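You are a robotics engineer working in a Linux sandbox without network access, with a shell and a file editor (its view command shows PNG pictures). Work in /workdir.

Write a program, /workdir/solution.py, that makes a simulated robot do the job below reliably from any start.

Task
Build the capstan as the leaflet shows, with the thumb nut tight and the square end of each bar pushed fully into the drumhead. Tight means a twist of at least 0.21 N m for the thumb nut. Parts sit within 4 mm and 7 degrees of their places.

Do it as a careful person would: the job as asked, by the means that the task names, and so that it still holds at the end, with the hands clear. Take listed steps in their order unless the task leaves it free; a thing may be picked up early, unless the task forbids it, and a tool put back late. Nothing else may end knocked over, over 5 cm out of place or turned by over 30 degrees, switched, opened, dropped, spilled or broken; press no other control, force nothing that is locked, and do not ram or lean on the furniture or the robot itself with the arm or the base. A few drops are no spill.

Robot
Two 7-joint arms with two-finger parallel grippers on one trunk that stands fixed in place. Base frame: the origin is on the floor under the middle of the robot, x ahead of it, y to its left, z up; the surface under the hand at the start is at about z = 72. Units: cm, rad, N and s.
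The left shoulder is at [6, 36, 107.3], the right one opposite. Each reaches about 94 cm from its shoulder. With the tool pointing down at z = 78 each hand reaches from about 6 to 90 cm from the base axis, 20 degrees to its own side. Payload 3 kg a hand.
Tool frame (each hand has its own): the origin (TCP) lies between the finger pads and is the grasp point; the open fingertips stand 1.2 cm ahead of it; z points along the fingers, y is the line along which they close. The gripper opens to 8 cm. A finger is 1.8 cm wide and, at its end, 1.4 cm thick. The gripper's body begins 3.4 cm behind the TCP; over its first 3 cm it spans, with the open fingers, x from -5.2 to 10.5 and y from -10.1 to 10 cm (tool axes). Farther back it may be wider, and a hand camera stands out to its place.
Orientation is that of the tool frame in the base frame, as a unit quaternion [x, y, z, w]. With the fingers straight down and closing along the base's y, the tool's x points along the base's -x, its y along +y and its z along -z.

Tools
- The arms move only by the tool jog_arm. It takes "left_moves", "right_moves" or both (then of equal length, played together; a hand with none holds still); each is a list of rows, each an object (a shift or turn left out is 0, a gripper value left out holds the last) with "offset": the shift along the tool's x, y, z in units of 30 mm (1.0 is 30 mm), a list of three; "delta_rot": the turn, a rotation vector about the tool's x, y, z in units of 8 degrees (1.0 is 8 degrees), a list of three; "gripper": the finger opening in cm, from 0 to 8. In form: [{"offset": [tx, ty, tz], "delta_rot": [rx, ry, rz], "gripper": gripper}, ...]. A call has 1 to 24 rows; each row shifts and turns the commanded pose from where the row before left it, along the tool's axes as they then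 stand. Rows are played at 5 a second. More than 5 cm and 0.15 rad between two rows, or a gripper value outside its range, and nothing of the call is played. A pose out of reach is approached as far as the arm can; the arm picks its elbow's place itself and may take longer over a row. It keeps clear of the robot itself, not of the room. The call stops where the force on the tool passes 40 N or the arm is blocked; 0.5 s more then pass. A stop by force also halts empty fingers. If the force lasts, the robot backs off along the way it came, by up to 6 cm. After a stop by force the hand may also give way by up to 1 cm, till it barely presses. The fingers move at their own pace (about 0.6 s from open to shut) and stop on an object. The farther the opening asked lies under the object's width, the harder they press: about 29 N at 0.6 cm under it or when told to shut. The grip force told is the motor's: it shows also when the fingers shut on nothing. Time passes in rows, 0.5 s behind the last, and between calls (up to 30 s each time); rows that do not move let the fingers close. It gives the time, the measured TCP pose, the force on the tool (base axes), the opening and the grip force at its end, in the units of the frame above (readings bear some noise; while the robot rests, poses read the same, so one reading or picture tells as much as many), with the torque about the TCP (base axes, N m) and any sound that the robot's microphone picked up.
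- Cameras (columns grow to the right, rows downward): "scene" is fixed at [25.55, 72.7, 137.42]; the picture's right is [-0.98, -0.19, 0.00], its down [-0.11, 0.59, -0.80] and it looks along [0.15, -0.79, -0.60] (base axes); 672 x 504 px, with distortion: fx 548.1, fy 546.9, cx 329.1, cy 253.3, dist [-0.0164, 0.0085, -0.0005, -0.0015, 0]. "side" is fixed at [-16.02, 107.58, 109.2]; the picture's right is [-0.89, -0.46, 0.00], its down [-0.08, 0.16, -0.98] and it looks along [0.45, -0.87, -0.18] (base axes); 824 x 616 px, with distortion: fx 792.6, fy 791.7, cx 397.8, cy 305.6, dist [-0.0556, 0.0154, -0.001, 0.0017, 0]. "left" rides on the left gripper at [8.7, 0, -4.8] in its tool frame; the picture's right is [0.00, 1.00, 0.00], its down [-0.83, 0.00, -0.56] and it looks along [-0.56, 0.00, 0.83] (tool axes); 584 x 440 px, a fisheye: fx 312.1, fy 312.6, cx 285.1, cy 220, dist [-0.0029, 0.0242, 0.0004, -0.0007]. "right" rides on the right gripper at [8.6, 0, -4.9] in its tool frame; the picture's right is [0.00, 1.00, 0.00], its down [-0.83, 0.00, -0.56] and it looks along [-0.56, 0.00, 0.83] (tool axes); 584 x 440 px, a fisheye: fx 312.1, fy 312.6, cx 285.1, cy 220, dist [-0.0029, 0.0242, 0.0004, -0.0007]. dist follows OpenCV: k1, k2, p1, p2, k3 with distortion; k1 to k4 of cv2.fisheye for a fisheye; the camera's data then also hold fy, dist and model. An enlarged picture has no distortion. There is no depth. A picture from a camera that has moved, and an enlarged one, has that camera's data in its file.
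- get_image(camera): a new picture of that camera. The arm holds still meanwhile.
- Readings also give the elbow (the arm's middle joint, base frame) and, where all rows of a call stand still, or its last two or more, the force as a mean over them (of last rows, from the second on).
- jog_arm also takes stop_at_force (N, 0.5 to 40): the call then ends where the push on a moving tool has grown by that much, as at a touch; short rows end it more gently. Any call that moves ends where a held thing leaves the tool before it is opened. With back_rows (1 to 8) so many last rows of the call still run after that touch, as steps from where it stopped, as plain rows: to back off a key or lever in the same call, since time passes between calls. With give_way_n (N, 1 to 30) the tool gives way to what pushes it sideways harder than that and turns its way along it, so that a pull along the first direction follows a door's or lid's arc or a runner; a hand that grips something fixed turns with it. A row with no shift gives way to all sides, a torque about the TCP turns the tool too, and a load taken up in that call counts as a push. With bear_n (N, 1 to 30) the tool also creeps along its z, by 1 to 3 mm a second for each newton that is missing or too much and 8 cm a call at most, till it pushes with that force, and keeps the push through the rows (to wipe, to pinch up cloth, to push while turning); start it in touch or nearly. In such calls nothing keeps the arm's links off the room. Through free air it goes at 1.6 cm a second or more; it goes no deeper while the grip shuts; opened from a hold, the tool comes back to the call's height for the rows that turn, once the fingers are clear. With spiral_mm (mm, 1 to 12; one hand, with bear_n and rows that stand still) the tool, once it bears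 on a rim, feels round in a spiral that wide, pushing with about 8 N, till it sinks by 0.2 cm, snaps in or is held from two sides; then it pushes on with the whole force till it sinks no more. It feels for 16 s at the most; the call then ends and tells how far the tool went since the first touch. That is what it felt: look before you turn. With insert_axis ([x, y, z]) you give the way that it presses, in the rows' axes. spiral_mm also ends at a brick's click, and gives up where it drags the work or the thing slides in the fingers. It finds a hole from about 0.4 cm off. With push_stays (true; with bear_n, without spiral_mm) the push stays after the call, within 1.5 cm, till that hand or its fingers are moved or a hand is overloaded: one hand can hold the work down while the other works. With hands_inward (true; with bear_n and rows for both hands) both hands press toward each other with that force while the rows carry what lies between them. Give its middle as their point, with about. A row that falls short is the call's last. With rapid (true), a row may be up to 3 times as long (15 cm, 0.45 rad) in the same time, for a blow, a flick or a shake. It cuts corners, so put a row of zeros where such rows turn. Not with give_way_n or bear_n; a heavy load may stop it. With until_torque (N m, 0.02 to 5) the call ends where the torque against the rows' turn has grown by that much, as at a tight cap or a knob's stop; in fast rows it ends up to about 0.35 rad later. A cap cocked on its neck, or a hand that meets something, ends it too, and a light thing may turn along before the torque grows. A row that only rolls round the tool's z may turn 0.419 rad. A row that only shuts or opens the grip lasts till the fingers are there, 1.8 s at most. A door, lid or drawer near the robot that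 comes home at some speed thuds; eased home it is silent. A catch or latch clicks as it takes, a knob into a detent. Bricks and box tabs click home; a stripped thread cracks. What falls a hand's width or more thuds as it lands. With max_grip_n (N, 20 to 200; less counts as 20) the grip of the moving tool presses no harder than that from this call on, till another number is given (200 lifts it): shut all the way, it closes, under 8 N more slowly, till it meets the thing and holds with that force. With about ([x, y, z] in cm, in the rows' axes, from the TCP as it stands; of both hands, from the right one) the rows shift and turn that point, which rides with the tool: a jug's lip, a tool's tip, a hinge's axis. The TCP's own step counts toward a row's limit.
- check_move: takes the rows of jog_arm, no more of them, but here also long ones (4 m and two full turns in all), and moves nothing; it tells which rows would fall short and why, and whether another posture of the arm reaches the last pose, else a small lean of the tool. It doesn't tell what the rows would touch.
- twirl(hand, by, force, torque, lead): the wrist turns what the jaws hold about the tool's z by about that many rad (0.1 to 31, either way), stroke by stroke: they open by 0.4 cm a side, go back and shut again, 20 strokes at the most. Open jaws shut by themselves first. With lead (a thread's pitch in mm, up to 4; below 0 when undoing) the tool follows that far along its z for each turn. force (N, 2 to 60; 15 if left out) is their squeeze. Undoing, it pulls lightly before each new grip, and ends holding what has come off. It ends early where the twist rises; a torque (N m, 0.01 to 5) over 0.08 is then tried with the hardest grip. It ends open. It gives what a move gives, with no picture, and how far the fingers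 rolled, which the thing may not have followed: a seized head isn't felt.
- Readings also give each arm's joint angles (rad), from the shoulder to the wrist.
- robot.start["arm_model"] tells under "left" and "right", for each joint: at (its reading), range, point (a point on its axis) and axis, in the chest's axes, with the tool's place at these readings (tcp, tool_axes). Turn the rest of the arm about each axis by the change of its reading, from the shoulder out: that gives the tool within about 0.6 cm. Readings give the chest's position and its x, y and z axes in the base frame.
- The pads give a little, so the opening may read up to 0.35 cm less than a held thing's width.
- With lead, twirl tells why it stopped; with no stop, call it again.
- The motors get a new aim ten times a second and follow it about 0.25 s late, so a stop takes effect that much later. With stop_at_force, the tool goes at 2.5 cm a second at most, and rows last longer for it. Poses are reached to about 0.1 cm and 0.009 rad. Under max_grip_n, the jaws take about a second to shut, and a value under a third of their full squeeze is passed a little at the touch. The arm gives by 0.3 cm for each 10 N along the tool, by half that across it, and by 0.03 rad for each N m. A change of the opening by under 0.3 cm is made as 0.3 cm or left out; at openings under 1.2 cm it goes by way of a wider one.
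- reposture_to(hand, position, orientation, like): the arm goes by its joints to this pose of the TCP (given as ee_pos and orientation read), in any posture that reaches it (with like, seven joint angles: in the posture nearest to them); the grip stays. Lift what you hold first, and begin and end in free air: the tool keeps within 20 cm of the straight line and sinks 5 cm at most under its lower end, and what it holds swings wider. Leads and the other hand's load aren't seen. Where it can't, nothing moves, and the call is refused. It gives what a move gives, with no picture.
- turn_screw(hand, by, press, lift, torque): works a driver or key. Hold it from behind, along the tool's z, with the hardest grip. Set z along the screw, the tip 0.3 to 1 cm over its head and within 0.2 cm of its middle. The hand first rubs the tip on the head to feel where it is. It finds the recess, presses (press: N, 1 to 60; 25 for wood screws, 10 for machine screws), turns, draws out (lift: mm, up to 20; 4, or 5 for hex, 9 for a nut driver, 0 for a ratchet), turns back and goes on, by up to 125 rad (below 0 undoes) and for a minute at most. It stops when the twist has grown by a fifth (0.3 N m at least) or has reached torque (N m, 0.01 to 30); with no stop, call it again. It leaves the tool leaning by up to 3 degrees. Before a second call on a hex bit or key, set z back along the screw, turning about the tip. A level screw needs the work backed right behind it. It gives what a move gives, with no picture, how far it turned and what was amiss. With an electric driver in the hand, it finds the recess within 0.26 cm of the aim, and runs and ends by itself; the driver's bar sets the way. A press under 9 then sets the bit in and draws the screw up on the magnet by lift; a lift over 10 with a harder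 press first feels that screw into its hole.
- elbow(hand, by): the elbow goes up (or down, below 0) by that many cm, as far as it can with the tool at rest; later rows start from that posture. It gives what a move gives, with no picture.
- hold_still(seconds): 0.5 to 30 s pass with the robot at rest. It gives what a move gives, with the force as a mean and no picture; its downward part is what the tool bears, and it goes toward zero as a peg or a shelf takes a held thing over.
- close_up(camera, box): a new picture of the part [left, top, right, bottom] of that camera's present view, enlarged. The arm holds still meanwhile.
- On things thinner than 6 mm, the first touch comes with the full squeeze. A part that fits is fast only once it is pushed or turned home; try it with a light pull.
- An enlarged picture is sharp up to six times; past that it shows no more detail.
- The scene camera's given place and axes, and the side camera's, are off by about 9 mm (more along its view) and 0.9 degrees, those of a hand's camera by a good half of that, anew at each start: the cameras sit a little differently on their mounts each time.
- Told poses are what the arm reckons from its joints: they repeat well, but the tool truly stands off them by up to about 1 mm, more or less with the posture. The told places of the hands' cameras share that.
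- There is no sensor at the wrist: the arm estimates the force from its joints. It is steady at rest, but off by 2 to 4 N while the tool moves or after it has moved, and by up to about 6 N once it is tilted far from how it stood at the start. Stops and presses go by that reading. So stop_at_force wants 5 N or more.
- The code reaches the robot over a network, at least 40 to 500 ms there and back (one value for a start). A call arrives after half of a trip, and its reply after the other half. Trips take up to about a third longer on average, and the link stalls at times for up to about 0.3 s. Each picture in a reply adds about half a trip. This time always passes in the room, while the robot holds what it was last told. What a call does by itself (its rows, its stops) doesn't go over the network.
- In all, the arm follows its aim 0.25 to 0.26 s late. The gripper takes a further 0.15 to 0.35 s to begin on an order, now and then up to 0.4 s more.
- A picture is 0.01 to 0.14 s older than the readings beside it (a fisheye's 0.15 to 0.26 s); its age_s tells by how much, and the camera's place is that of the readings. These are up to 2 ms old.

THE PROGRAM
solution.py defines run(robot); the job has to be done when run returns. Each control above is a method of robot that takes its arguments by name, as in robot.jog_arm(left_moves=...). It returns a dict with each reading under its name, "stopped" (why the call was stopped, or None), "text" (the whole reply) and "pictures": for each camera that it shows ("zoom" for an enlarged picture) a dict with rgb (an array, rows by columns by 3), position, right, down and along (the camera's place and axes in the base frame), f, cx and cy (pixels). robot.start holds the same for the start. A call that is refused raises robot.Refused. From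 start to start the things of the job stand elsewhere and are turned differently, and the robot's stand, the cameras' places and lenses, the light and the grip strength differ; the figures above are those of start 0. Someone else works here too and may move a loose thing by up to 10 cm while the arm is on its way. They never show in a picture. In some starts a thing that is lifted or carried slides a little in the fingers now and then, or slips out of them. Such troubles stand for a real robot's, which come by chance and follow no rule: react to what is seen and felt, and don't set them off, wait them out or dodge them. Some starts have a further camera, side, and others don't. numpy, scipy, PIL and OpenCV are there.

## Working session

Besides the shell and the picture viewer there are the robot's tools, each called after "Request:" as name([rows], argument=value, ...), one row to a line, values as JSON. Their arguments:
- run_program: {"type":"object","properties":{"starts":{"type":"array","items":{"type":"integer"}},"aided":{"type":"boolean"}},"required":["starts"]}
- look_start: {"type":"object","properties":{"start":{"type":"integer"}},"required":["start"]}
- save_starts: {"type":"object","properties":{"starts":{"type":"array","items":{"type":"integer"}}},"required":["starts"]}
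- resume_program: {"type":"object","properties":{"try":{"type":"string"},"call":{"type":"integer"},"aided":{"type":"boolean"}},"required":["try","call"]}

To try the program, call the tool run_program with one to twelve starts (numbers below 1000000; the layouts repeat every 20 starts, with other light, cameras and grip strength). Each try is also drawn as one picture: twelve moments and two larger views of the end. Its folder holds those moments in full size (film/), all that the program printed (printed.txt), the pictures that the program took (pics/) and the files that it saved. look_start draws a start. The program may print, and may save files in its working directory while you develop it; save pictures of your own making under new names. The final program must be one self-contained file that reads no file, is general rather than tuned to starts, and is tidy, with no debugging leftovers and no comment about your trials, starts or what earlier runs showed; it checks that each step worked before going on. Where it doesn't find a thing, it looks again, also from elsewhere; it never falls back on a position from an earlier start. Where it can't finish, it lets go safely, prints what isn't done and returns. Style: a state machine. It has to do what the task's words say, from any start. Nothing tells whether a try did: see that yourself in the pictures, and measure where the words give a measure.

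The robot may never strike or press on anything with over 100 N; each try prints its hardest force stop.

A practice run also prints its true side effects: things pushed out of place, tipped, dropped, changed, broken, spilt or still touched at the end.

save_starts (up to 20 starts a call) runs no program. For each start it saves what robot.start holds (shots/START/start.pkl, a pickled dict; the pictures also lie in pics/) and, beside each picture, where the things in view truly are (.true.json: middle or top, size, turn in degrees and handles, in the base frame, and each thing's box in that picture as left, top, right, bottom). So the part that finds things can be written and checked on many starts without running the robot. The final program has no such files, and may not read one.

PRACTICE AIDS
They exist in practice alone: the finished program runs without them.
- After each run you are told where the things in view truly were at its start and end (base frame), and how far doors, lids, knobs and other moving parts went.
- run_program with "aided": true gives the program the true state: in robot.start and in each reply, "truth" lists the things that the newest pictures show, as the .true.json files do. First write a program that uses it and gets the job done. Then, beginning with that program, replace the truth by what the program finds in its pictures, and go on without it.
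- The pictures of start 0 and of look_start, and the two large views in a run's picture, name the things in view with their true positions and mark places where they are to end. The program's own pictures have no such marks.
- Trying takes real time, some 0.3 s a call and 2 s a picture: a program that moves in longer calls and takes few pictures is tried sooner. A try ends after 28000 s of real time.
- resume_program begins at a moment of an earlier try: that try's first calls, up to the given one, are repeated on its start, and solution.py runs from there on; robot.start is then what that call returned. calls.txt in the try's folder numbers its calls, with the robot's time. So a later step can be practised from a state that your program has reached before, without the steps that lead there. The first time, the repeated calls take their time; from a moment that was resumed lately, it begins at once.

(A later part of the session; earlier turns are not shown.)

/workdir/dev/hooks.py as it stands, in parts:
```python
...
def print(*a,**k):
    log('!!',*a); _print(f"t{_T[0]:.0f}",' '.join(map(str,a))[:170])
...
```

View /workdir/m1.png

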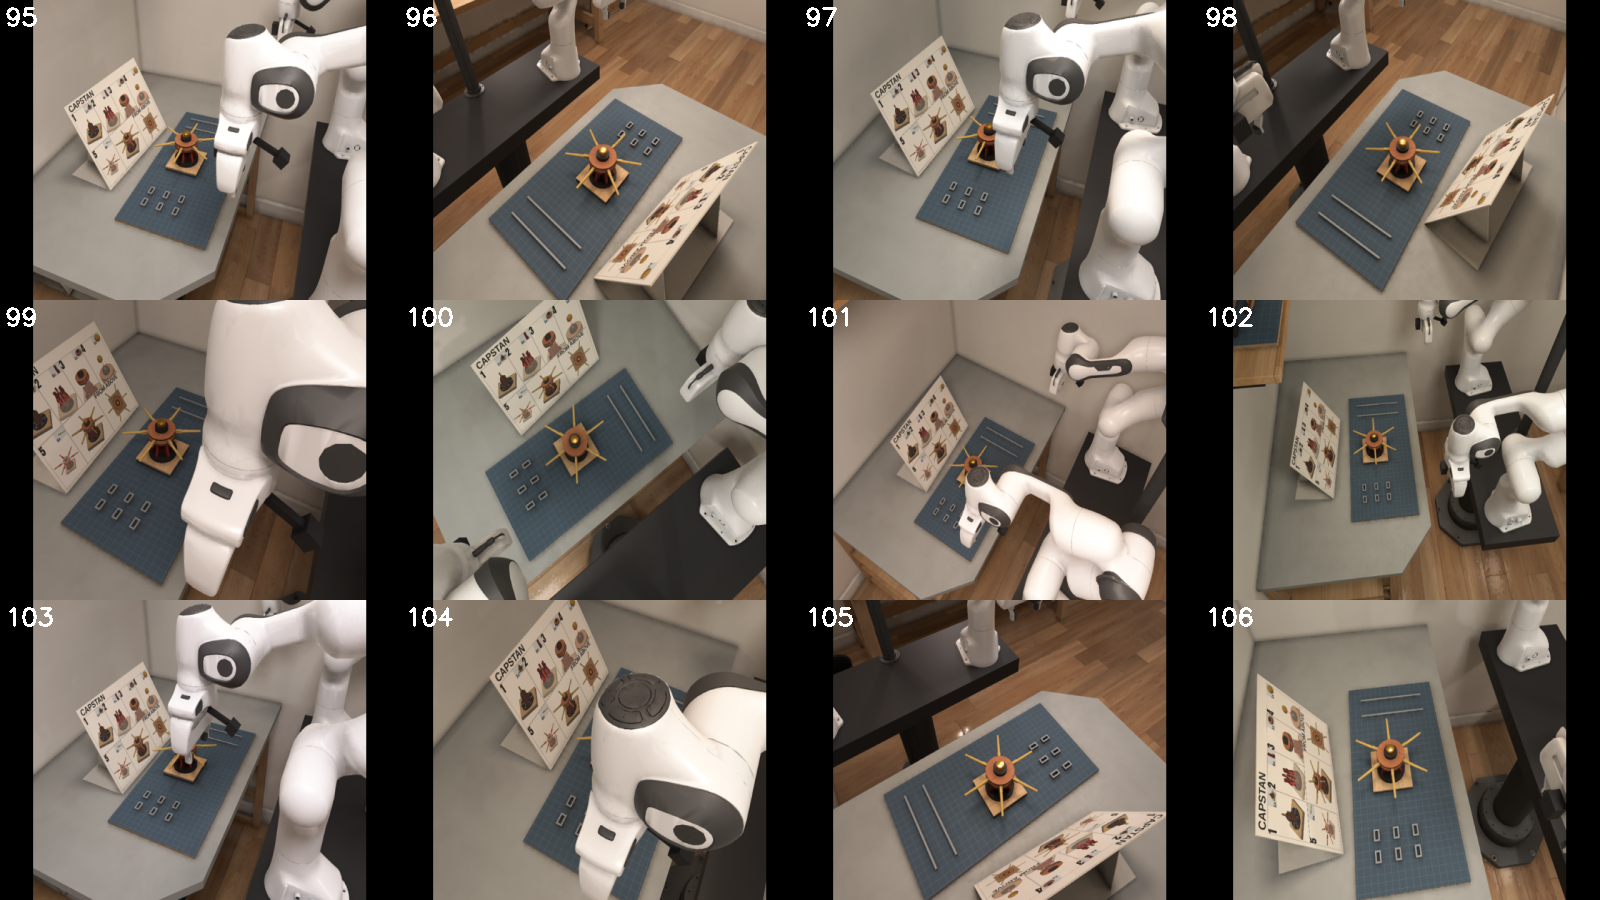

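Request:
run_program(starts=[107,108,109,110,111,112,113,114])

```text
start 107: the program ran to its end; ended at 1145 s after 554 calls; force stops 0; side effects: none; picture: runs/061_start107/film.png
truly, at the start (base frame, cm): capstan whelp middle [65.5, 23.5, 75.8], turned -90.0 degrees; capstan whelp middle [65.5, 29.0, 75.8], turned -90.0 degrees; capstan whelp middle [59.5, 23.5, 75.8], turned -90.0 degrees; capstan whelp middle [59.5, 29.0, 75.8], turned -90.0 degrees; capstan whelp middle [53.5, 23.5, 75.8], turned -90.0 degrees; capstan whelp middle [53.5, 29.0, 75.8], turned -90.0 degrees; drumhead middle [42.5, 29.4, 74.5], turned 58.0 degrees; capstan bar middle [66.5, -19.0, 74.1], turned -90.0 degrees; capstan bar middle [62.3, -19.0, 74.1], turned -90.0 degrees; capstan bar middle [58.1, -19.0, 74.1], turned -90.0 degrees; capstan bar middle [53.9, -19.0, 74.1], turned -90.0 degrees; capstan bar middle [49.7, -19.0, 74.1], turned -90.0 degrees; capstan bar middle [45.5, -19.0, 74.1], turned -90.0 degrees; thumb nut middle [37.8, 13.7, 72.9], turned -90.0 degrees; capstan barrel middle [59.0, 5.0, 78.7], turned -90.0 degrees; capstan board middle [56.0, 5.0, 72.9], turned -90.0 degrees
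truly, at the end (base frame, cm): capstan whelp middle [56.5, 3.5, 77.4], turned -150.0 degrees; capstan whelp middle [61.5, 6.4, 77.4], turned 30.0 degrees; capstan whelp middle [56.5, 6.4, 77.4], turned 149.0 degrees; capstan whelp middle [59.0, 2.1, 77.4], turned -90.0 degrees; capstan whelp middle [61.5, 3.5, 77.4], turned -30.0 degrees; capstan whelp middle [59.0, 7.9, 77.4], turned 90.0 degrees; drumhead middle [59.0, 5.0, 82.1], turned 30.0 degrees; capstan bar middle [65.2, 8.6, 81.6], turned 31.0 degrees; capstan bar middle [59.0, -2.2, 81.6], turned -90.0 degrees; capstan bar middle [59.0, 12.2, 81.6], turned 90.0 degrees; capstan bar middle [65.3, 1.4, 81.6], turned -30.0 degrees; capstan bar middle [52.8, 1.4, 81.6], turned -150.0 degrees; capstan bar middle [52.8, 8.6, 81.6], turned 150.0 degrees; thumb nut middle [59.0, 5.0, 84.7], turned -38.0 degrees
GRASP: the thumb nut is no longer where it was
CARRY: the part has slipped out of the right hand

start 108: the program ran to its end; ended at 939 s after 513 calls; force stops 0; side effects: none; picture: runs/061_start108/film.png
truly, at the start (base frame, cm): capstan whelp middle [55.5, 23.5, 75.8], turned -90.0 degrees; capstan whelp middle [55.5, 29.0, 75.8], turned -90.0 degrees; capstan whelp middle [49.5, 23.5, 75.8], turned -90.0 degrees; capstan whelp middle [49.5, 29.0, 75.8], turned -90.0 degrees; capstan whelp middle [43.5, 23.5, 75.8], turned -90.0 degrees; capstan whelp middle [43.5, 29.0, 75.8], turned -90.0 degrees; drumhead middle [32.6, 33.3, 74.5], turned -6.0 degrees; capstan bar middle [56.5, -19.0, 74.1], turned -90.0 degrees; capstan bar middle [52.3, -19.0, 74.1], turned -90.0 degrees; capstan bar middle [48.1, -19.0, 74.1], turned -90.0 degrees; capstan bar middle [43.9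, -19.0, 74.1], turned -90.0 degrees; capstan bar middle [39.7, -19.0, 74.1], turned -90.0 degrees; capstan bar middle [35.5, -19.0, 74.1], turned -90.0 degrees; thumb nut middle [43.0, 34.0, 73.8], turned -90.0 degrees; capstan leaflet middle [77.1, 0.9, 85.3], turned -96.0 degrees; capstan barrel middle [49.0, 5.0, 78.7], turned -90.0 degrees
truly, at the end (base frame, cm): capstan whelp middle [51.5, 3.5, 77.4], turned -30.0 degrees; capstan whelp middle [51.4, 6.5, 77.4], turned 29.0 degrees; capstan whelp middle [48.9, 7.9, 77.4], turned 90.0 degrees; capstan whelp middle [48.9, 2.1, 77.4], turned -90.0 degrees; capstan whelp middle [46.4, 3.6, 77.4], turned -150.0 degrees; capstan whelp middle [46.4, 6.5, 77.4], turned 150.0 degrees; drumhead middle [48.9, 5.0, 82.1], turned 30.0 degrees; capstan bar middle [55.2, 1.3, 81.6], turned -31.0 degrees; capstan bar middle [55.2, 8.6, 81.6], turned 30.0 degrees; capstan bar middle [42.7, 8.7, 81.6], turned 149.0 degrees; capstan bar middle [48.8, -2.2, 81.6], turned -91.0 degrees; capstan bar middle [42.6, 1.4, 81.6], turned -150.0 degrees; capstan bar middle [48.9, 12.2, 81.6], turned 90.0 degrees; thumb nut middle [48.9, 5.0, 84.7], turned -72.0 degrees

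start 109: the program ran to its end; ended at 1126 s after 592 calls; force stops 0; side effects: none; picture: runs/061_start109/film.png
truly, at the start (base frame, cm): capstan whelp middle [65.5, 8.5, 75.8], turned -90.0 degrees; capstan whelp middle [65.5, 14.0, 75.8], turned -90.0 degrees; capstan whelp middle [59.5, 8.5, 75.8], turned -90.0 degrees; capstan whelp middle [59.5, 14.0, 75.8], turned -90.0 degrees; capstan whelp middle [53.5, 8.5, 75.8], turned -90.0 degrees; capstan whelp middle [53.5, 14.0, 75.8], turned -90.0 degrees; drumhead middle [44.1, -18.8, 74.5], turned 97.0 degrees; capstan bar middle [66.5, -34.0, 74.1], turned -90.0 degrees; capstan bar middle [62.3, -34.0, 74.1], turned -90.0 degrees; capstan bar middle [58.1, -34.0, 74.1], turned -90.0 degrees; capstan bar middle [53.9, -34.0, 74.1], turned -90.0 degrees; capstan bar middle [49.7, -34.0, 74.1], turned -90.0 degrees; capstan bar middle [45.5, -34.0, 74.1], turned -90.0 degrees; thumb nut middle [38.3, -1.6, 73.2], turned 122.0 degrees; capstan barrel middle [59.0, -10.0, 78.7], turned -90.0 degrees; capstan board middle [56.0, -10.0, 72.9], turned -90.0 degrees
truly, at the end (base frame, cm): capstan whelp middle [56.5, -11.4, 77.4], turned -150.0 degrees; capstan whelp middle [58.9, -7.0, 77.4], turned 90.0 degrees; capstan whelp middle [56.4, -8.5, 77.4], turned 150.0 degrees; capstan whelp middle [61.4, -8.5, 77.4], turned 30.0 degrees; capstan whelp middle [58.9, -12.9, 77.4], turned -90.0 degrees; capstan whelp middle [61.4, -11.4, 77.4], turned -30.0 degrees; drumhead middle [58.9, -9.9, 82.1], turned 90.0 degrees; capstan bar middle [65.2, -6.3, 81.6], turned 30.0 degrees; capstan bar middle [52.7, -13.5, 81.6], turned -150.0 degrees; capstan bar middle [65.2, -13.5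, 81.6], turned -29.0 degrees; capstan bar middle [59.0, -2.7, 81.6], turned 90.0 degrees; capstan bar middle [52.7, -6.3, 81.6], turned 150.0 degrees; capstan bar middle [59.0, -17.1, 81.6], turned -90.0 degrees; thumb nut middle [58.9, -10.0, 84.7], turned 107.0 degrees
CARRY: the part has slipped out of the left hand

start 110: the program ran to its end; ended at 1014 s after 543 calls; force stops 0; side effects: none; picture: runs/061_start110/film.png
truly, at the start (base frame, cm): capstan whelp middle [60.5, 18.5, 75.8], turned -90.0 degrees; capstan whelp middle [60.5, 24.0, 75.8], turned -90.0 degrees; capstan whelp middle [54.5, 18.5, 75.8], turned -90.0 degrees; capstan whelp middle [54.5, 24.0, 75.8], turned -90.0 degrees; capstan whelp middle [48.5, 18.5, 75.8], turned -90.0 degrees; capstan whelp middle [48.5, 24.0, 75.8], turned -90.0 degrees; drumhead middle [36.9, 15.7, 74.5], turned 151.0 degrees; capstan bar middle [61.5, -24.0, 74.1], turned -90.0 degrees; capstan bar middle [57.3, -24.0, 74.1], turned -90.0 degrees; capstan bar middle [53.1, -24.0, 74.1], turned -90.0 degrees; capstan bar middle [48.9, -24.0, 74.1], turned -90.0 degrees; capstan bar middle [44.7, -24.0, 74.1], turned -90.0 degrees; capstan bar middle [40.5, -24.0, 74.1], turned -90.0 degrees; thumb nut middle [46.2, 9.5, 73.8], turned 166.0 degrees; capstan barrel middle [54.0, 0.0, 78.7], turned -90.0 degrees; capstan board middle [51.0, 0.0, 72.9], turned -90.0 degrees
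truly, at the end (base frame, cm): capstan whelp middle [53.9, -2.9, 77.4], turned -90.0 degrees; capstan whelp middle [56.5, 1.4, 77.4], turned 30.0 degrees; capstan whelp middle [53.9, 2.9, 77.4], turned 90.0 degrees; capstan whelp middle [56.4, -1.5, 77.4], turned -30.0 degrees; capstan whelp middle [51.3, -1.5, 77.4], turned -150.0 degrees; capstan whelp middle [51.3, 1.4, 77.4], turned 150.0 degrees; drumhead middle [53.9, 0.0, 82.1], turned 150.0 degrees; capstan bar middle [47.6, -3.6, 81.6], turned -150.0 degrees; capstan bar middle [60.1, 3.6, 81.6], turned 30.0 degrees; capstan bar middle [60.2, -3.6, 81.6], turned -29.0 degrees; capstan bar middle [53.9, -7.2, 81.6], turned -90.0 degrees; capstan bar middle [53.9, 7.2, 81.6], turned 90.0 degrees; capstan bar middle [47.6, 3.6, 81.6], turned 150.0 degrees; thumb nut middle [53.9, 0.0, 84.7], turned 139.0 degrees
GRASP: the drumhead is no longer where it was

start 111: the program ran to its end; ended at 1103 s after 568 calls; force stops 0; side effects: none; picture: runs/061_start111/film.png
truly, at the start (base frame, cm): capstan whelp middle [55.5, 13.5, 75.8], turned -90.0 degrees; capstan whelp middle [55.5, 19.0, 75.8], turned -90.0 degrees; capstan whelp middle [49.5, 13.5, 75.8], turned -90.0 degrees; capstan whelp middle [49.5, 19.0, 75.8], turned -90.0 degrees; capstan whelp middle [43.5, 13.5, 75.8], turned -90.0 degrees; capstan whelp middle [43.5, 19.0, 75.8], turned -90.0 degrees; drumhead middle [32.3, 17.6, 74.5], turned -107.0 degrees; capstan bar middle [56.5, -29.0, 74.1], turned -90.0 degrees; capstan bar middle [52.3, -29.0, 74.1], turned -90.0 degrees; capstan bar middle [48.1, -29.0, 74.1], turned -90.0 degrees; capstan bar middle [43.9, -29.0, 74.1], turned -90.0 degrees; capstan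 bar middle [39.7, -29.0, 74.1], turned -90.0 degrees; capstan bar middle [35.5, -29.0, 74.1], turned -90.0 degrees; thumb nut middle [38.4, 1.8, 73.8], turned 137.0 degrees; capstan barrel middle [49.0, -5.0, 78.7], turned -90.0 degrees; capstan board middle [46.0, -5.0, 72.9], turned -90.0 degrees
truly, at the end (base frame, cm): capstan whelp middle [46.4, -6.5, 77.4], turned -150.0 degrees; capstan whelp middle [51.5, -6.5, 77.4], turned -30.0 degrees; capstan whelp middle [49.0, -7.9, 77.4], turned -90.0 degrees; capstan whelp middle [51.5, -3.6, 77.4], turned 30.0 degrees; capstan whelp middle [49.0, -2.1, 77.4], turned 90.0 degrees; capstan whelp middle [46.4, -3.6, 77.4], turned 150.0 degrees; drumhead middle [48.9, -5.0, 82.1], turned -90.0 degrees; capstan bar middle [55.2, -1.4, 81.6], turned 30.0 degrees; capstan bar middle [55.2, -8.6, 81.6], turned -30.0 degrees; capstan bar middle [49.0, -12.2, 81.6], turned -89.0 degrees; capstan bar middle [48.9, 2.2, 81.6], turned 91.0 degrees; capstan bar middle [42.7, -8.7, 81.6], turned -150.0 degrees; capstan bar middle [42.7, -1.5, 81.6], turned 150.0 degrees; thumb nut middle [49.0, -5.0, 84.7], turned 139.0 degrees
CARRY: the part has slipped out of the right hand

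start 112: the program ran to its end; ended at 961 s after 537 calls; force stops 0; side effects: none; picture: runs/061_start112/film.png
truly, at the start (base frame, cm): capstan whelp middle [65.5, 18.5, 75.8], turned -90.0 degrees; capstan whelp middle [65.5, 24.0, 75.8], turned -90.0 degrees; capstan whelp middle [59.5, 18.5, 75.8], turned -90.0 degrees; capstan whelp middle [59.5, 24.0, 75.8], turned -90.0 degrees; capstan whelp middle [53.5, 18.5, 75.8], turned -90.0 degrees; capstan whelp middle [53.5, 24.0, 75.8], turned -90.0 degrees; drumhead middle [45.4, 17.0, 74.5], turned 31.0 degrees; capstan bar middle [66.5, -24.0, 74.1], turned -90.0 degrees; capstan bar middle [62.3, -24.0, 74.1], turned -90.0 degrees; capstan bar middle [58.1, -24.0, 74.1], turned -90.0 degrees; capstan bar middle [53.9, -24.0, 74.1], turned -90.0 degrees; capstan bar middle [49.7, -24.0, 74.1], turned -90.0 degrees; capstan bar middle [45.5, -24.0, 74.1], turned -90.0 degrees; thumb nut middle [44.1, -0.9, 73.8], turned -33.0 degrees; capstan barrel middle [59.0, 0.0, 78.7], turned -90.0 degrees; capstan board middle [56.0, 0.0, 72.9], turned -90.0 degrees
truly, at the end (base frame, cm): capstan whelp middle [58.9, 2.8, 77.4], turned 89.0 degrees; capstan whelp middle [61.4, -1.6, 77.4], turned -31.0 degrees; capstan whelp middle [61.4, 1.3, 77.4], turned 29.0 degrees; capstan whelp middle [58.9, -3.0, 77.4], turned -90.0 degrees; capstan whelp middle [56.4, -1.5, 77.4], turned -151.0 degrees; capstan whelp middle [56.4, 1.4, 77.4], turned 149.0 degrees; drumhead middle [58.9, -0.1, 82.1], turned -31.0 degrees; capstan bar middle [65.1, -3.8, 81.6], turned -30.0 degrees; capstan bar middle [52.7, 3.6, 81.6], turned 149.0 degrees; capstan bar middle [58.9, 7.1, 81.6], turned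 89.0 degrees; capstan bar middle [52.5, -3.6, 81.6], turned -151.0 degrees; capstan bar middle [65.2, 3.5, 81.6], turned 29.0 degrees; capstan bar middle [58.7, -7.3, 81.6], turned -91.0 degrees; thumb nut middle [58.9, -0.1, 84.7], turned -41.0 degrees
GRASP: the drumhead is no longer where it was

start 113: the program ran to its end; ended at 1224 s after 550 calls; force stops 0; side effects: none; picture: runs/061_start113/film.png
truly, at the start (base frame, cm): capstan whelp middle [75.5, 23.5, 75.8], turned -90.0 degrees; capstan whelp middle [75.5, 29.0, 75.8], turned -90.0 degrees; capstan whelp middle [69.5, 23.5, 75.8], turned -90.0 degrees; capstan whelp middle [69.5, 29.0, 75.8], turned -90.0 degrees; capstan whelp middle [63.5, 23.5, 75.8], turned -90.0 degrees; capstan whelp middle [63.5, 29.0, 75.8], turned -90.0 degrees; drumhead middle [53.8, 28.9, 74.5], turned 140.0 degrees; capstan bar middle [76.5, -19.0, 74.1], turned -90.0 degrees; capstan bar middle [72.3, -19.0, 74.1], turned -90.0 degrees; capstan bar middle [68.1, -19.0, 74.1], turned -90.0 degrees; capstan bar middle [63.9, -19.0, 74.1], turned -90.0 degrees; capstan bar middle [59.7, -19.0, 74.1], turned -90.0 degrees; capstan bar middle [55.5, -19.0, 74.1], turned -90.0 degrees; thumb nut middle [61.2, 15.9, 73.8], turned 59.0 degrees; capstan barrel middle [69.0, 5.0, 78.7], turned -90.0 degrees; capstan board middle [66.0, 5.0, 72.9], turned -90.0 degrees
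truly, at the end (base frame, cm): capstan whelp middle [69.0, 2.0, 77.4], turned -90.0 degrees; capstan whelp middle [71.5, 6.4, 77.4], turned 30.0 degrees; capstan whelp middle [66.5, 6.4, 77.4], turned 150.0 degrees; capstan whelp middle [66.4, 3.5, 77.4], turned -150.0 degrees; capstan whelp middle [71.5, 3.5, 77.4], turned -30.0 degrees; capstan whelp middle [69.0, 7.8, 77.4], turned 90.0 degrees; drumhead middle [69.0, 5.0, 82.1], turned 150.0 degrees; capstan bar middle [75.2, 1.3, 81.6], turned -30.0 degrees; capstan bar middle [62.7, 8.6, 81.6], turned 150.0 degrees; capstan bar middle [69.0, -2.2, 81.6], turned -90.0 degrees; capstan bar middle [62.7, 1.4, 81.6], turned -150.0 degrees; capstan bar middle [75.2, 8.6, 81.6], turned 30.0 degrees; capstan bar middle [68.9, 12.2, 81.6], turned 90.0 degrees; thumb nut middle [69.0, 5.0, 84.7], turned 52.0 degrees

start 114: the program ran to its end; ended at 962 s after 540 calls; force stops 0; side effects: none; picture: runs/061_start114/film.png
truly, at the start (base frame, cm): capstan whelp middle [70.5, 18.5, 75.8], turned -90.0 degrees; capstan whelp middle [70.5, 24.0, 75.8], turned -90.0 degrees; capstan whelp middle [64.5, 18.5, 75.8], turned -90.0 degrees; capstan whelp middle [64.5, 24.0, 75.8], turned -90.0 degrees; capstan whelp middle [58.5, 18.5, 75.8], turned -90.0 degrees; capstan whelp middle [58.5, 24.0, 75.8], turned -90.0 degrees; drumhead middle [48.8, 4.7, 74.5], turned 67.0 degrees; capstan bar middle [71.5, -24.0, 74.1], turned -90.0 degrees; capstan bar middle [67.3, -24.0, 74.1], turned -90.0 degrees; capstan bar middle [63.1, -24.0, 74.1], turned -90.0 degrees; capstan bar middle [58.9, -24.0, 74.1], turned -90.0 degrees; capstan bar middle [54.7, -24.0, 74.1], turned -90.0 degrees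; capstan bar middle [50.5, -24.0, 74.1], turned -90.0 degrees; thumb nut middle [55.6, 14.5, 73.8], turned -89.0 degrees; capstan barrel middle [64.0, 0.0, 78.7], turned -90.0 degrees; capstan board middle [61.0, 0.0, 72.9], turned -90.0 degrees
truly, at the end (base frame, cm): capstan whelp middle [66.5, 1.5, 77.4], turned 30.0 degrees; capstan whelp middle [66.5, -1.4, 77.4], turned -30.0 degrees; capstan whelp middle [64.0, -2.9, 77.4], turned -90.0 degrees; capstan whelp middle [61.5, -1.4, 77.4], turned -150.0 degrees; capstan whelp middle [64.0, 3.0, 77.4], turned 90.0 degrees; capstan whelp middle [61.5, 1.5, 77.4], turned 149.0 degrees; drumhead middle [64.0, 0.0, 82.1], turned 30.0 degrees; capstan bar middle [64.0, -7.2, 81.6], turned -90.0 degrees; capstan bar middle [64.0, 7.3, 81.6], turned 89.0 degrees; capstan bar middle [57.8, 3.7, 81.6], turned 150.0 degrees; capstan bar middle [70.3, -3.6, 81.6], turned -31.0 degrees; capstan bar middle [70.3, 3.6, 81.6], turned 30.0 degrees; capstan bar middle [57.8, -3.6, 81.6], turned -150.0 degrees; thumb nut middle [64.0, 0.0, 84.7], turned -133.0 degrees
GRASP: the thumb nut is no longer where it was
```

```bash
cd /workdir; cat dev/torque_test2.py; for s in 107 113; do echo == $s; grep -n "until_torque" runs/061_start$s/calls.txt | tail -12 | cut -c1-260; done; head -5 runs/061_start107/calls.txt | cut -c1-200
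```

```text
import numpy as np
from scipy.spatial.transform import Rotation as R
CAP = 200
def run(robot):
    def yaw(r):
        m = R.from_quat(r["right_orientation"]).as_matrix()
        return np.degrees(np.arctan2(m[1, 1], m[0, 1])) - 90
    def go(deg=0.0, g=None, n=2, per=7.5, **kw):
        k = int(np.ceil(abs(deg) / per))
        rows = [{"delta_rot": [0, 0, deg / k / 8]} for _ in range(k)] + [{"offset": [0, 0, 0]} for _ in range(n)]
        if g is not None: rows[0]["gripper"] = g
        return robot.jog_arm(right_moves=rows, **kw)
    y0 = yaw(robot.start)
    print("y0", y0, "grip", robot.start["right_gripper_force"], robot.start["right_grip_width"], robot.start["right_ee_pos"])
    for sweep, per in ((150, 7.5), (30, 1.5), (3, 1.5), (3, 1.5), (5, 1.5), (5, 1.5), (30, 1.5)):
        r = go(g=4.1); r = go((yaw(r) - y0 + 180) % 360 - 180); t = r["t"]; a = go(g=0, max_grip_n=CAP)
        b = go(sweep, n=0, per=per)
        c = go(g=4.1)
        print(f"sweep {sweep}: shut in {a['t']-t:.1f}s g {a['right_gripper_force']} w {a['right_grip_width']} {yaw(a):.2f} Mz {a['right_moment'][2]:.2f} | turned {yaw(b):.2f} Mz {b['right_moment'][2]:.2f} w {b['right_grip_width']} g {b['right_gripper_force']} | open {yaw(c):.2f} Mz {c['right_moment'][2]:.2f}")
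== 107
== 113
1 1.5 s reposture_to
2 3.4 s reposture_to
3 3.7 s get_image
4 4.2 s get_image
5 7.8 s reposture_to
```

```bash
cd /workdir; python3 - <<'EOF'
for s in (107,113):
    L=[l.split() for l in open(f'runs/061_start{s}/calls.txt')]
    run=0
    for l in L:
        if l[3]=='jog_arm': run+=1
        else:
            if run>30: print(s,'run of',run,'ends before',l)
            run=0
    print(L[-1])
EOF
cat dev/torque_test.py | head -30; cat runs/045_start59/printed.txt
```

```text
107 run of 85 ends before ['348', '744.2', 's', 'close_up']
['554', '1144.7', 's', 'reposture_to']
113 run of 97 ends before ['342', '779.4', 's', 'close_up']
['550', '1223.5', 's', 'reposture_to']
import numpy as np
from scipy.spatial.transform import Rotation as R
def run(robot):
    def yaw(r):
        m = R.from_quat(r["left_orientation"]).as_matrix()
        return np.degrees(np.arctan2(m[1, 1], m[0, 1])) - 90
    def go(deg=0.0, g=None, n=3):
        k = max(1, int(np.ceil(abs(deg) / 1.5)))
        rows = [{"delta_rot": [0, 0, deg / k / 8]} for _ in range(k)] + [{"offset": [0, 0, 0]} for _ in range(n)]
        if g is not None: rows[0]["gripper"] = g
        return robot.jog_arm(left_moves=rows)
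    y0 = yaw(robot.start)
    print("q", robot.start["left_orientation"], "y0", y0)
    for sweep in (2, 4, 6, 2, 4, 6, 2, 4, 6, 3, 3, 3, -3, -3, -6):
        r = go(g=4.1); r = go(yaw(r) - y0); a = go(g=0, n=5)
        b = go(sweep, n=0)
        c = go(g=4.1, n=3)
        print(f"sweep {sweep}: shut {yaw(a):.2f} Mz {a['left_moment'][2]:.2f} | turned {yaw(b):.2f} Mz {b['left_moment'][2]:.2f} w {b['left_grip_width']} | open {yaw(c):.2f} Mz {c['left_moment'][2]:.2f}")
q [-0.044, 0.999, 0.001, 0.0] y0 5.043820933707153
sweep 2: shut 4.70 Mz 0.00 | turned 3.44 Mz 0.22 w 2.7 | open 2.75 Mz -0.04
sweep 4: shut 5.16 Mz 0.05 | turned 1.72 Mz 0.22 w 2.7 | open 1.15 Mz 0.00
sweep 6: shut 4.93 Mz -0.01 | turned -0.46 Mz 0.18 w 2.74 | open -0.92 Mz -0.05
sweep 2: shut 4.93 Mz -0.15 | turned 3.55 Mz 0.15 w 2.7 | open 2.98 Mz -0.23
sweep 4: shut 5.04 Mz 0.02 | turned 1.49 Mz 0.30 w 2.7 | open 1.03 Mz 0.06
sweep 6: shut 5.04 Mz -0.10 | turned -0.23 Mz 0.03 w 2.74 | open -0.80 Mz -0.17
sweep 2: shut 4.81 Mz -0.03 | turned 3.44 Mz 0.20 w 2.66 | open 2.86 Mz -0.10
sweep 4: shut 5.27 Mz -0.07 | turned 1.72 Mz 0.27 w 2.7 | open 1.15 Mz 0.00
sweep 6: shut 4.93 Mz 0.21 | turned -0.57 Mz 0.19 w 2.74 | open -1.26 Mz -0.03
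sweep 3: shut 5.16 Mz 0.06 | turned 2.86 Mz 0.16 w 2.7 | open 2.29 Mz -0.09
sweep 3: shut 5.04 Mz -0.21 | turned 2.64 Mz 0.18 w 2.7 | open 2.06 Mz -0.06
sweep 3: shut 5.16 Mz -0.06 | turned 2.29 Mz 0.15 w 2.7 | open 1.83 Mz -0.08
sweep -3: shut 5.04 Mz -0.32 | turned 7.57 Mz -0.32 w 2.7 | open 8.15 Mz -0.07
sweep -3: shut 5.27 Mz 0.01 | turned 7.57 Mz -0.25 w 2.66 | open 8.26 Mz 0.02
sweep -6: shut 5.04 Mz -0.10 | turned 10.78 Mz -0.23 w 2.66 | open 10.91 Mz -0.09
```

```bash
cd /workdir; cat > dev/torque_test3.py <<'EOF'
import numpy as np
from scipy.spatial.transform import Rotation as R
def run(robot):
    s = min(("left", "right"), key=lambda h: abs(robot.start[h + "_grip_width"] - 2.7))
    def yaw(r):
        m = R.from_quat(r[s + "_orientation"]).as_matrix()
        return np.degrees(np.arctan2(m[1, 1], m[0, 1])) - 90
    def go(deg=0.0, g=None, n=3):
        k = max(1, int(np.ceil(abs(deg) / 1.0)))
        rows = [{"delta_rot": [0, 0, deg / k / 8]} for _ in range(k)] + [{"offset": [0, 0, 0]} for _ in range(n)]
        if g is not None: rows[0]["gripper"] = g
        return robot.jog_arm(**{s + "_moves": rows})
    y0 = yaw(robot.start)
    print(s, "grip", robot.start[s + "_gripper_force"], robot.start[s + "_grip_width"], "y0", y0)
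    for sweep in (3, 4, 5, 3, 4, 5, 3, 4, 5):
        r = go(g=4.1); r = go((yaw(r) - y0 + 180) % 360 - 180); a = go(g=0, n=5)
        b = go(sweep, n=0)
        c = go(g=4.1, n=3)
        print(f"sweep {sweep}: shut {yaw(a):.2f} w {a[s+'_grip_width']} | turned {yaw(b):.2f} w {b[s+'_grip_width']} | twist by reading {b[s+'_moment'][2]-c[s+'_moment'][2]:.2f}, by give {np.radians(yaw(b)-yaw(c))/0.03:.2f}")
EOF
cp dev/torque_test3.py solution.py
```

```text
(no output)
```

Request:
resume_program(try="061_start107", call=344)

```text
start 107: the program ran to its end; ended at 829 s after 45 calls; force stops 0; side effects: none; picture: runs/062_start107/film.png
truly, at the start (base frame, cm): capstan whelp middle [65.5, 23.5, 75.8], turned -90.0 degrees; capstan whelp middle [65.5, 29.0, 75.8], turned -90.0 degrees; capstan whelp middle [59.5, 23.5, 75.8], turned -90.0 degrees; capstan whelp middle [59.5, 29.0, 75.8], turned -90.0 degrees; capstan whelp middle [53.5, 23.5, 75.8], turned -90.0 degrees; capstan whelp middle [53.5, 29.0, 75.8], turned -90.0 degrees; drumhead middle [42.5, 29.4, 74.5], turned 58.0 degrees; capstan bar middle [66.5, -19.0, 74.1], turned -90.0 degrees; capstan bar middle [62.3, -19.0, 74.1], turned -90.0 degrees; capstan bar middle [58.1, -19.0, 74.1], turned -90.0 degrees; capstan bar middle [53.9, -19.0, 74.1], turned -90.0 degrees; capstan bar middle [49.7, -19.0, 74.1], turned -90.0 degrees; capstan bar middle [45.5, -19.0, 74.1], turned -90.0 degrees; thumb nut middle [37.8, 13.7, 72.9], turned -90.0 degrees; capstan barrel middle [59.0, 5.0, 78.7], turned -90.0 degrees; capstan board middle [56.0, 5.0, 72.9], turned -90.0 degrees
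truly, at the end (base frame, cm): capstan whelp middle [56.5, 3.6, 77.4], turned -150.0 degrees; capstan whelp middle [61.5, 6.4, 77.4], turned 30.0 degrees; capstan whelp middle [56.5, 6.4, 77.4], turned 149.0 degrees; capstan whelp middle [59.0, 2.1, 77.4], turned -90.0 degrees; capstan whelp middle [61.5, 3.5, 77.4], turned -30.0 degrees; capstan whelp middle [59.0, 7.9, 77.4], turned 90.0 degrees; drumhead middle [59.0, 5.0, 82.1], turned 30.0 degrees; capstan bar middle [66.5, -19.0, 74.1], turned -90.0 degrees; capstan bar middle [62.3, -19.0, 74.1], turned -90.0 degrees; capstan bar middle [58.1, -19.0, 74.1], turned -90.0 degrees; capstan bar middle [53.9, -19.0, 74.1], turned -90.0 degrees; capstan bar middle [49.7, -19.0, 74.1], turned -90.0 degrees; capstan bar middle [45.5, -19.0, 74.1], turned -90.0 degrees; thumb nut middle [59.0, 5.0, 84.7], turned -39.0 degrees; capstan barrel middle [59.0, 5.0, 78.7], turned -90.0 degrees; capstan board middle [56.0, 5.0, 72.9], turned -90.0 degrees
right grip 25.1 2.66 y0 67.82506840959383
sweep 3: shut 67.83 w 2.66 | turned 65.50 w 2.66 | twist by reading 0.19, by give 0.33
sweep 4: shut 67.73 w 2.66 | turned 64.58 w 2.66 | twist by reading 0.33, by give 0.33
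sweep 5: shut 67.67 w 2.66 | turned 63.34 w 2.7 | twist by reading 0.32, by give 0.33
sweep 3: shut 67.83 w 2.66 | turned 65.41 w 2.66 | twist by reading 0.21, by give 0.33
sweep 4: shut 67.57 w 2.66 | turned 64.52 w 2.66 | twist by reading 0.35, by give 0.39
sweep 5: shut 67.57 w 2.66 | turned 63.34 w 2.66 | twist by reading 0.30, by give 0.33
sweep 3: shut 67.82 w 2.66 | turned 65.25 w 2.66 | twist by reading 0.25, by give 0.39
sweep 4: shut 67.82 w 2.66 | turned 64.52 w 2.66 | twist by reading 0.31, by give 0.35
sweep 5: shut 67.83 w 2.66 | turned 63.60 w 2.66 | twist by reading 0.30, by give 0.39
```

Request:
resume_program(try="061_start113", call=338)

```text
start 113: the program ran to its end; ended at 868 s after 45 calls; force stops 0; side effects: none; picture: runs/063_start113/film.png
truly, at the start (base frame, cm): capstan whelp middle [75.5, 23.5, 75.8], turned -90.0 degrees; capstan whelp middle [75.5, 29.0, 75.8], turned -90.0 degrees; capstan whelp middle [69.5, 23.5, 75.8], turned -90.0 degrees; capstan whelp middle [69.5, 29.0, 75.8], turned -90.0 degrees; capstan whelp middle [63.5, 23.5, 75.8], turned -90.0 degrees; capstan whelp middle [63.5, 29.0, 75.8], turned -90.0 degrees; drumhead middle [53.8, 28.9, 74.5], turned 140.0 degrees; capstan bar middle [76.5, -19.0, 74.1], turned -90.0 degrees; capstan bar middle [72.3, -19.0, 74.1], turned -90.0 degrees; capstan bar middle [68.1, -19.0, 74.1], turned -90.0 degrees; capstan bar middle [63.9, -19.0, 74.1], turned -90.0 degrees; capstan bar middle [59.7, -19.0, 74.1], turned -90.0 degrees; capstan bar middle [55.5, -19.0, 74.1], turned -90.0 degrees; thumb nut middle [61.2, 15.9, 73.8], turned 59.0 degrees; capstan barrel middle [69.0, 5.0, 78.7], turned -90.0 degrees; capstan board middle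 [66.0, 5.0, 72.9], turned -90.0 degrees
truly, at the end (base frame, cm): capstan whelp middle [69.0, 2.0, 77.4], turned -91.0 degrees; capstan whelp middle [71.5, 6.4, 77.4], turned 29.0 degrees; capstan whelp middle [66.5, 6.4, 77.4], turned 149.0 degrees; capstan whelp middle [66.4, 3.5, 77.4], turned -151.0 degrees; capstan whelp middle [71.5, 3.5, 77.4], turned -31.0 degrees; capstan whelp middle [69.0, 7.8, 77.4], turned 89.0 degrees; drumhead middle [69.0, 5.0, 82.1], turned 150.0 degrees; capstan bar middle [76.5, -19.0, 74.1], turned -90.0 degrees; capstan bar middle [72.3, -19.0, 74.1], turned -90.0 degrees; capstan bar middle [68.1, -19.0, 74.1], turned -90.0 degrees; capstan bar middle [63.9, -19.0, 74.1], turned -90.0 degrees; capstan bar middle [59.7, -19.0, 74.1], turned -90.0 degrees; capstan bar middle [55.5, -19.0, 74.1], turned -90.0 degrees; thumb nut middle [69.0, 5.0, 84.7], turned 50.0 degrees; capstan barrel middle [69.0, 5.0, 78.7], turned -91.0 degrees; capstan board middle [66.0, 5.0, 72.9], turned -90.0 degrees
left grip 20.1 2.68 y0 5.043836046646305
sweep 3: shut 5.16 w 2.68 | turned 2.52 w 2.71 | twist by reading 0.25, by give 0.33
sweep 4: shut 5.16 w 2.68 | turned 1.49 w 2.71 | twist by reading 0.26, by give 0.33
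sweep 5: shut 5.27 w 2.68 | turned 0.46 w 2.72 | twist by reading 0.17, by give 0.00
sweep 3: shut 4.93 w 2.68 | turned 2.52 w 2.7 | twist by reading 0.21, by give 0.33
sweep 4: shut 5.04 w 2.68 | turned 1.60 w 2.71 | twist by reading 0.18, by give 0.33
sweep 5: shut 4.81 w 2.68 | turned 0.57 w 2.72 | twist by reading 0.16, by give 0.40
sweep 3: shut 5.16 w 2.68 | turned 2.75 w 2.69 | twist by reading 0.27, by give 0.33
sweep 4: shut 5.04 w 2.68 | turned 1.60 w 2.7 | twist by reading 0.20, by give 0.27
sweep 5: shut 5.04 w 2.68 | turned 0.23 w 2.72 | twist by reading 0.30, by give 0.20
```

```bash
cd /workdir; cp dev/final_060.py solution.py; md5sum solution.py runs/061_start107/solution.py
```

```text
7ce7421628be3b73ab101ad4bf27739c  solution.py
7ce7421628be3b73ab101ad4bf27739c  runs/061_start107/solution.py
```

```bash
cd /workdir; md5sum solution.py dev/final_060.py runs/061_start107/solution.py; cat > dev/torque_test4.py <<'EOF'
import numpy as np
from scipy.spatial.transform import Rotation as R
def run(robot):
    s = min(("left", "right"), key=lambda h: abs(robot.start[h + "_grip_width"] - 2.7))
    def yaw(r):
        m = R.from_quat(r[s + "_orientation"]).as_matrix()
        return np.degrees(np.arctan2(m[1, 1], m[0, 1])) - 90
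    def go(deg=0.0, g=None, n=3):
        k = max(1, int(np.ceil(abs(deg) / 1.0)))
        rows = [{"delta_rot": [0, 0, deg / k / 8]} for _ in range(k)] + [{"offset": [0, 0, 0]} for _ in range(n)]
        if g is not None: rows[0]["gripper"] = g
        return robot.jog_arm(**{s + "_moves": rows})
    y0 = yaw(robot.start)
    out = {}
    for rep in range(10):
        for sweep in (1.5, 2.0, 2.5, 3.0, 0):
            r = go(g=4.1); r = go((yaw(r) - y0 + 180) % 360 - 180)
            a = go(g=0 if sweep else 4.1, n=5)
            b = go(sweep or 2.5, n=0)
            c = go(g=4.1, n=3)
            out.setdefault(sweep, []).append((b[s + "_moment"][2] - c[s + "_moment"][2], np.radians(yaw(b) - yaw(c)) / 0.03))
    for sweep, v in out.items():
        v = np.array(v)
        print(f"sweep {sweep or 'open jaws'}: reading {v[:,0].mean():.3f} +- {v[:,0].std(ddof=1)/len(v)**.5:.3f} (first 3: {v[:3,0].mean():.2f}), give {v[:,1].mean():.2f}")
EOF
cp dev/torque_test4.py solution.py
```

```text
7ce7421628be3b73ab101ad4bf27739c  solution.py
7ce7421628be3b73ab101ad4bf27739c  dev/final_060.py
7ce7421628be3b73ab101ad4bf27739c  runs/061_start107/solution.py
```

Request:
resume_program(try="061_start113", call=338)

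```text
start 113: the program ran to its end; ended at 1259 s after 250 calls; force stops 0; side effects: none; picture: runs/064_start113/film.png
truly, at the start (base frame, cm): capstan whelp middle [75.5, 23.5, 75.8], turned -90.0 degrees; capstan whelp middle [75.5, 29.0, 75.8], turned -90.0 degrees; capstan whelp middle [69.5, 23.5, 75.8], turned -90.0 degrees; capstan whelp middle [69.5, 29.0, 75.8], turned -90.0 degrees; capstan whelp middle [63.5, 23.5, 75.8], turned -90.0 degrees; capstan whelp middle [63.5, 29.0, 75.8], turned -90.0 degrees; drumhead middle [53.8, 28.9, 74.5], turned 140.0 degrees; capstan bar middle [76.5, -19.0, 74.1], turned -90.0 degrees; capstan bar middle [72.3, -19.0, 74.1], turned -90.0 degrees; capstan bar middle [68.1, -19.0, 74.1], turned -90.0 degrees; capstan bar middle [63.9, -19.0, 74.1], turned -90.0 degrees; capstan bar middle [59.7, -19.0, 74.1], turned -90.0 degrees; capstan bar middle [55.5, -19.0, 74.1], turned -90.0 degrees; thumb nut middle [61.2, 15.9, 73.8], turned 59.0 degrees; capstan barrel middle [69.0, 5.0, 78.7], turned -90.0 degrees; capstan board middle [66.0, 5.0, 72.9], turned -90.0 degrees
truly, at the end (base frame, cm): capstan whelp middle [68.9, 2.0, 77.4], turned -91.0 degrees; capstan whelp middle [71.5, 6.4, 77.4], turned 29.0 degrees; capstan whelp middle [66.5, 6.4, 77.4], turned 149.0 degrees; capstan whelp middle [66.4, 3.6, 77.4], turned -151.0 degrees; capstan whelp middle [71.4, 3.5, 77.4], turned -31.0 degrees; capstan whelp middle [69.0, 7.8, 77.4], turned 89.0 degrees; drumhead middle [69.0, 5.0, 82.1], turned 149.0 degrees; capstan bar middle [76.5, -19.0, 74.1], turned -90.0 degrees; capstan bar middle [72.3, -19.0, 74.1], turned -90.0 degrees; capstan bar middle [68.1, -19.0, 74.1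], turned -90.0 degrees; capstan bar middle [63.9, -19.0, 74.1], turned -90.0 degrees; capstan bar middle [59.7, -19.0, 74.1], turned -90.0 degrees; capstan bar middle [55.5, -19.0, 74.1], turned -90.0 degrees; thumb nut middle [68.9, 5.0, 84.7], turned 48.0 degrees; capstan barrel middle [68.9, 5.0, 78.7], turned -91.0 degrees; capstan board middle [66.0, 5.0, 72.9], turned -90.0 degrees
sweep 1.5: reading 0.197 +- 0.013 (first 3: 0.21), give 0.26
sweep 2.0: reading 0.231 +- 0.015 (first 3: 0.26), give 0.30
sweep 2.5: reading 0.226 +- 0.010 (first 3: 0.22), give 0.33
sweep 3.0: reading 0.257 +- 0.006 (first 3: 0.25), give 0.31
sweep open jaws: reading 0.002 +- 0.002 (first 3: -0.00), give -0.03
```

```bash
cd /workdir; cp dev/final_060.py solution.py; md5sum solution.py runs/061_start113/solution.py
```

```text
7ce7421628be3b73ab101ad4bf27739c  solution.py
7ce7421628be3b73ab101ad4bf27739c  runs/061_start113/solution.py
```

```bash
cd /workdir; sed -e 's/for rep in range(10):/for rep in range(4):/' -e 's/for sweep in (1.5, 2.0, 2.5, 3.0, 0):/for sweep in (-3.0, -2.5):/' dev/torque_test4.py > dev/torque_test5.py; cat >> dev/torque_test5.py <<'EOF'
        print("   each:", v[:, 0].round(2))
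EOF
cp dev/torque_test5.py solution.py; tail -14 solution.py
```

```text
        return robot.jog_arm(**{s + "_moves": rows})
    y0 = yaw(robot.start)
    out = {}
    for rep in range(4):
        for sweep in (-3.0, -2.5):
            r = go(g=4.1); r = go((yaw(r) - y0 + 180) % 360 - 180)
            a = go(g=0 if sweep else 4.1, n=5)
            b = go(sweep or 2.5, n=0)
            c = go(g=4.1, n=3)
            out.setdefault(sweep, []).append((b[s + "_moment"][2] - c[s + "_moment"][2], np.radians(yaw(b) - yaw(c)) / 0.03))
    for sweep, v in out.items():
        v = np.array(v)
        print(f"sweep {sweep or 'open jaws'}: reading {v[:,0].mean():.3f} +- {v[:,0].std(ddof=1)/len(v)**.5:.3f} (first 3: {v[:3,0].mean():.2f}), give {v[:,1].mean():.2f}")
        print("   each:", v[:, 0].round(2))
```

Request:
resume_program(try="061_start113", call=338)

```text
start 113: the program ran to its end; ended at 854 s after 40 calls; force stops 0; side effects: none; picture: runs/065_start113/film.png
truly, at the start (base frame, cm): capstan whelp middle [75.5, 23.5, 75.8], turned -90.0 degrees; capstan whelp middle [75.5, 29.0, 75.8], turned -90.0 degrees; capstan whelp middle [69.5, 23.5, 75.8], turned -90.0 degrees; capstan whelp middle [69.5, 29.0, 75.8], turned -90.0 degrees; capstan whelp middle [63.5, 23.5, 75.8], turned -90.0 degrees; capstan whelp middle [63.5, 29.0, 75.8], turned -90.0 degrees; drumhead middle [53.8, 28.9, 74.5], turned 140.0 degrees; capstan bar middle [76.5, -19.0, 74.1], turned -90.0 degrees; capstan bar middle [72.3, -19.0, 74.1], turned -90.0 degrees; capstan bar middle [68.1, -19.0, 74.1], turned -90.0 degrees; capstan bar middle [63.9, -19.0, 74.1], turned -90.0 degrees; capstan bar middle [59.7, -19.0, 74.1], turned -90.0 degrees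; capstan bar middle [55.5, -19.0, 74.1], turned -90.0 degrees; thumb nut middle [61.2, 15.9, 73.8], turned 59.0 degrees; capstan barrel middle [69.0, 5.0, 78.7], turned -90.0 degrees; capstan board middle [66.0, 5.0, 72.9], turned -90.0 degrees
truly, at the end (base frame, cm): capstan whelp middle [69.0, 2.0, 77.4], turned -90.0 degrees; capstan whelp middle [71.5, 6.4, 77.4], turned 30.0 degrees; capstan whelp middle [66.5, 6.4, 77.4], turned 150.0 degrees; capstan whelp middle [66.4, 3.5, 77.4], turned -150.0 degrees; capstan whelp middle [71.5, 3.5, 77.4], turned -31.0 degrees; capstan whelp middle [69.0, 7.8, 77.4], turned 90.0 degrees; drumhead middle [69.0, 4.9, 82.1], turned 150.0 degrees; capstan bar middle [76.5, -19.0, 74.1], turned -90.0 degrees; capstan bar middle [72.3, -19.0, 74.1], turned -90.0 degrees; capstan bar middle [68.1, -19.0, 74.1], turned -90.0 degrees; capstan bar middle [63.9, -19.0, 74.1], turned -90.0 degrees; capstan bar middle [59.7, -19.0, 74.1], turned -90.0 degrees; capstan bar middle [55.5, -19.0, 74.1], turned -90.0 degrees; thumb nut middle [69.0, 4.9, 84.7], turned 52.0 degrees; capstan barrel middle [69.0, 4.9, 78.7], turned -90.0 degrees; capstan board middle [66.0, 5.0, 72.9], turned -90.0 degrees
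sweep -3.0: reading -0.237 +- 0.024 (first 3: -0.26), give -0.28
   each: [-0.22 -0.29 -0.26 -0.18]
sweep -2.5: reading -0.180 +- 0.015 (first 3: -0.18), give -0.12
   each: [-0.22 -0.18 -0.15 -0.17]
```

```bash
cd /workdir; cp dev/final_060.py solution.py; md5sum solution.py runs/061_start113/solution.py; python3 - <<'EOF'
import cv2,glob,numpy as np
ims=[]
for s in range(107,115):
    f=sorted(glob.glob(f'/workdir/runs/061_start{s}/film/*.png'))[-1]
    im=cv2.imread(f); im=cv2.resize(im,(400,300),interpolation=cv2.INTER_AREA); cv2.putText(im,str(s),(5,25),0,0.8,(255,255,255),2); ims.append(im)
cv2.imwrite('/workdir/m1.png',np.vstack([np.hstack(ims[i:i+4]) for i in range(0,8,4)]))
EOF
for d in runs/060_* runs/061_*; do [ -s $d/printed.txt ] && echo "$d: $(tr '\n' ';' < $d/printed.txt)"; done
```

```text
7ce7421628be3b73ab101ad4bf27739c  solution.py
7ce7421628be3b73ab101ad4bf27739c  runs/061_start113/solution.py
runs/060_start100: CARRY: the part has slipped out of the left hand;CARRY: the part has slipped out of the right hand;
runs/060_start103: GRASP: the drumhead is no longer where it was;
runs/060_start105: GRASP: the drumhead is no longer where it was;GRASP: the thumb nut is no longer where it was;
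runs/060_start98: SEAT_WHELP: the part has slipped out of the left hand;CARRY: the part has slipped out of the left hand;
runs/061_start107: GRASP: the thumb nut is no longer where it was;CARRY: the part has slipped out of the right hand;
runs/061_start109: CARRY: the part has slipped out of the left hand;
runs/061_start110: GRASP: the drumhead is no longer where it was;
runs/061_start111: CARRY: the part has slipped out of the right hand;
runs/061_start112: GRASP: the drumhead is no longer where it was;
runs/061_start114: GRASP: the thumb nut is no longer where it was;
```

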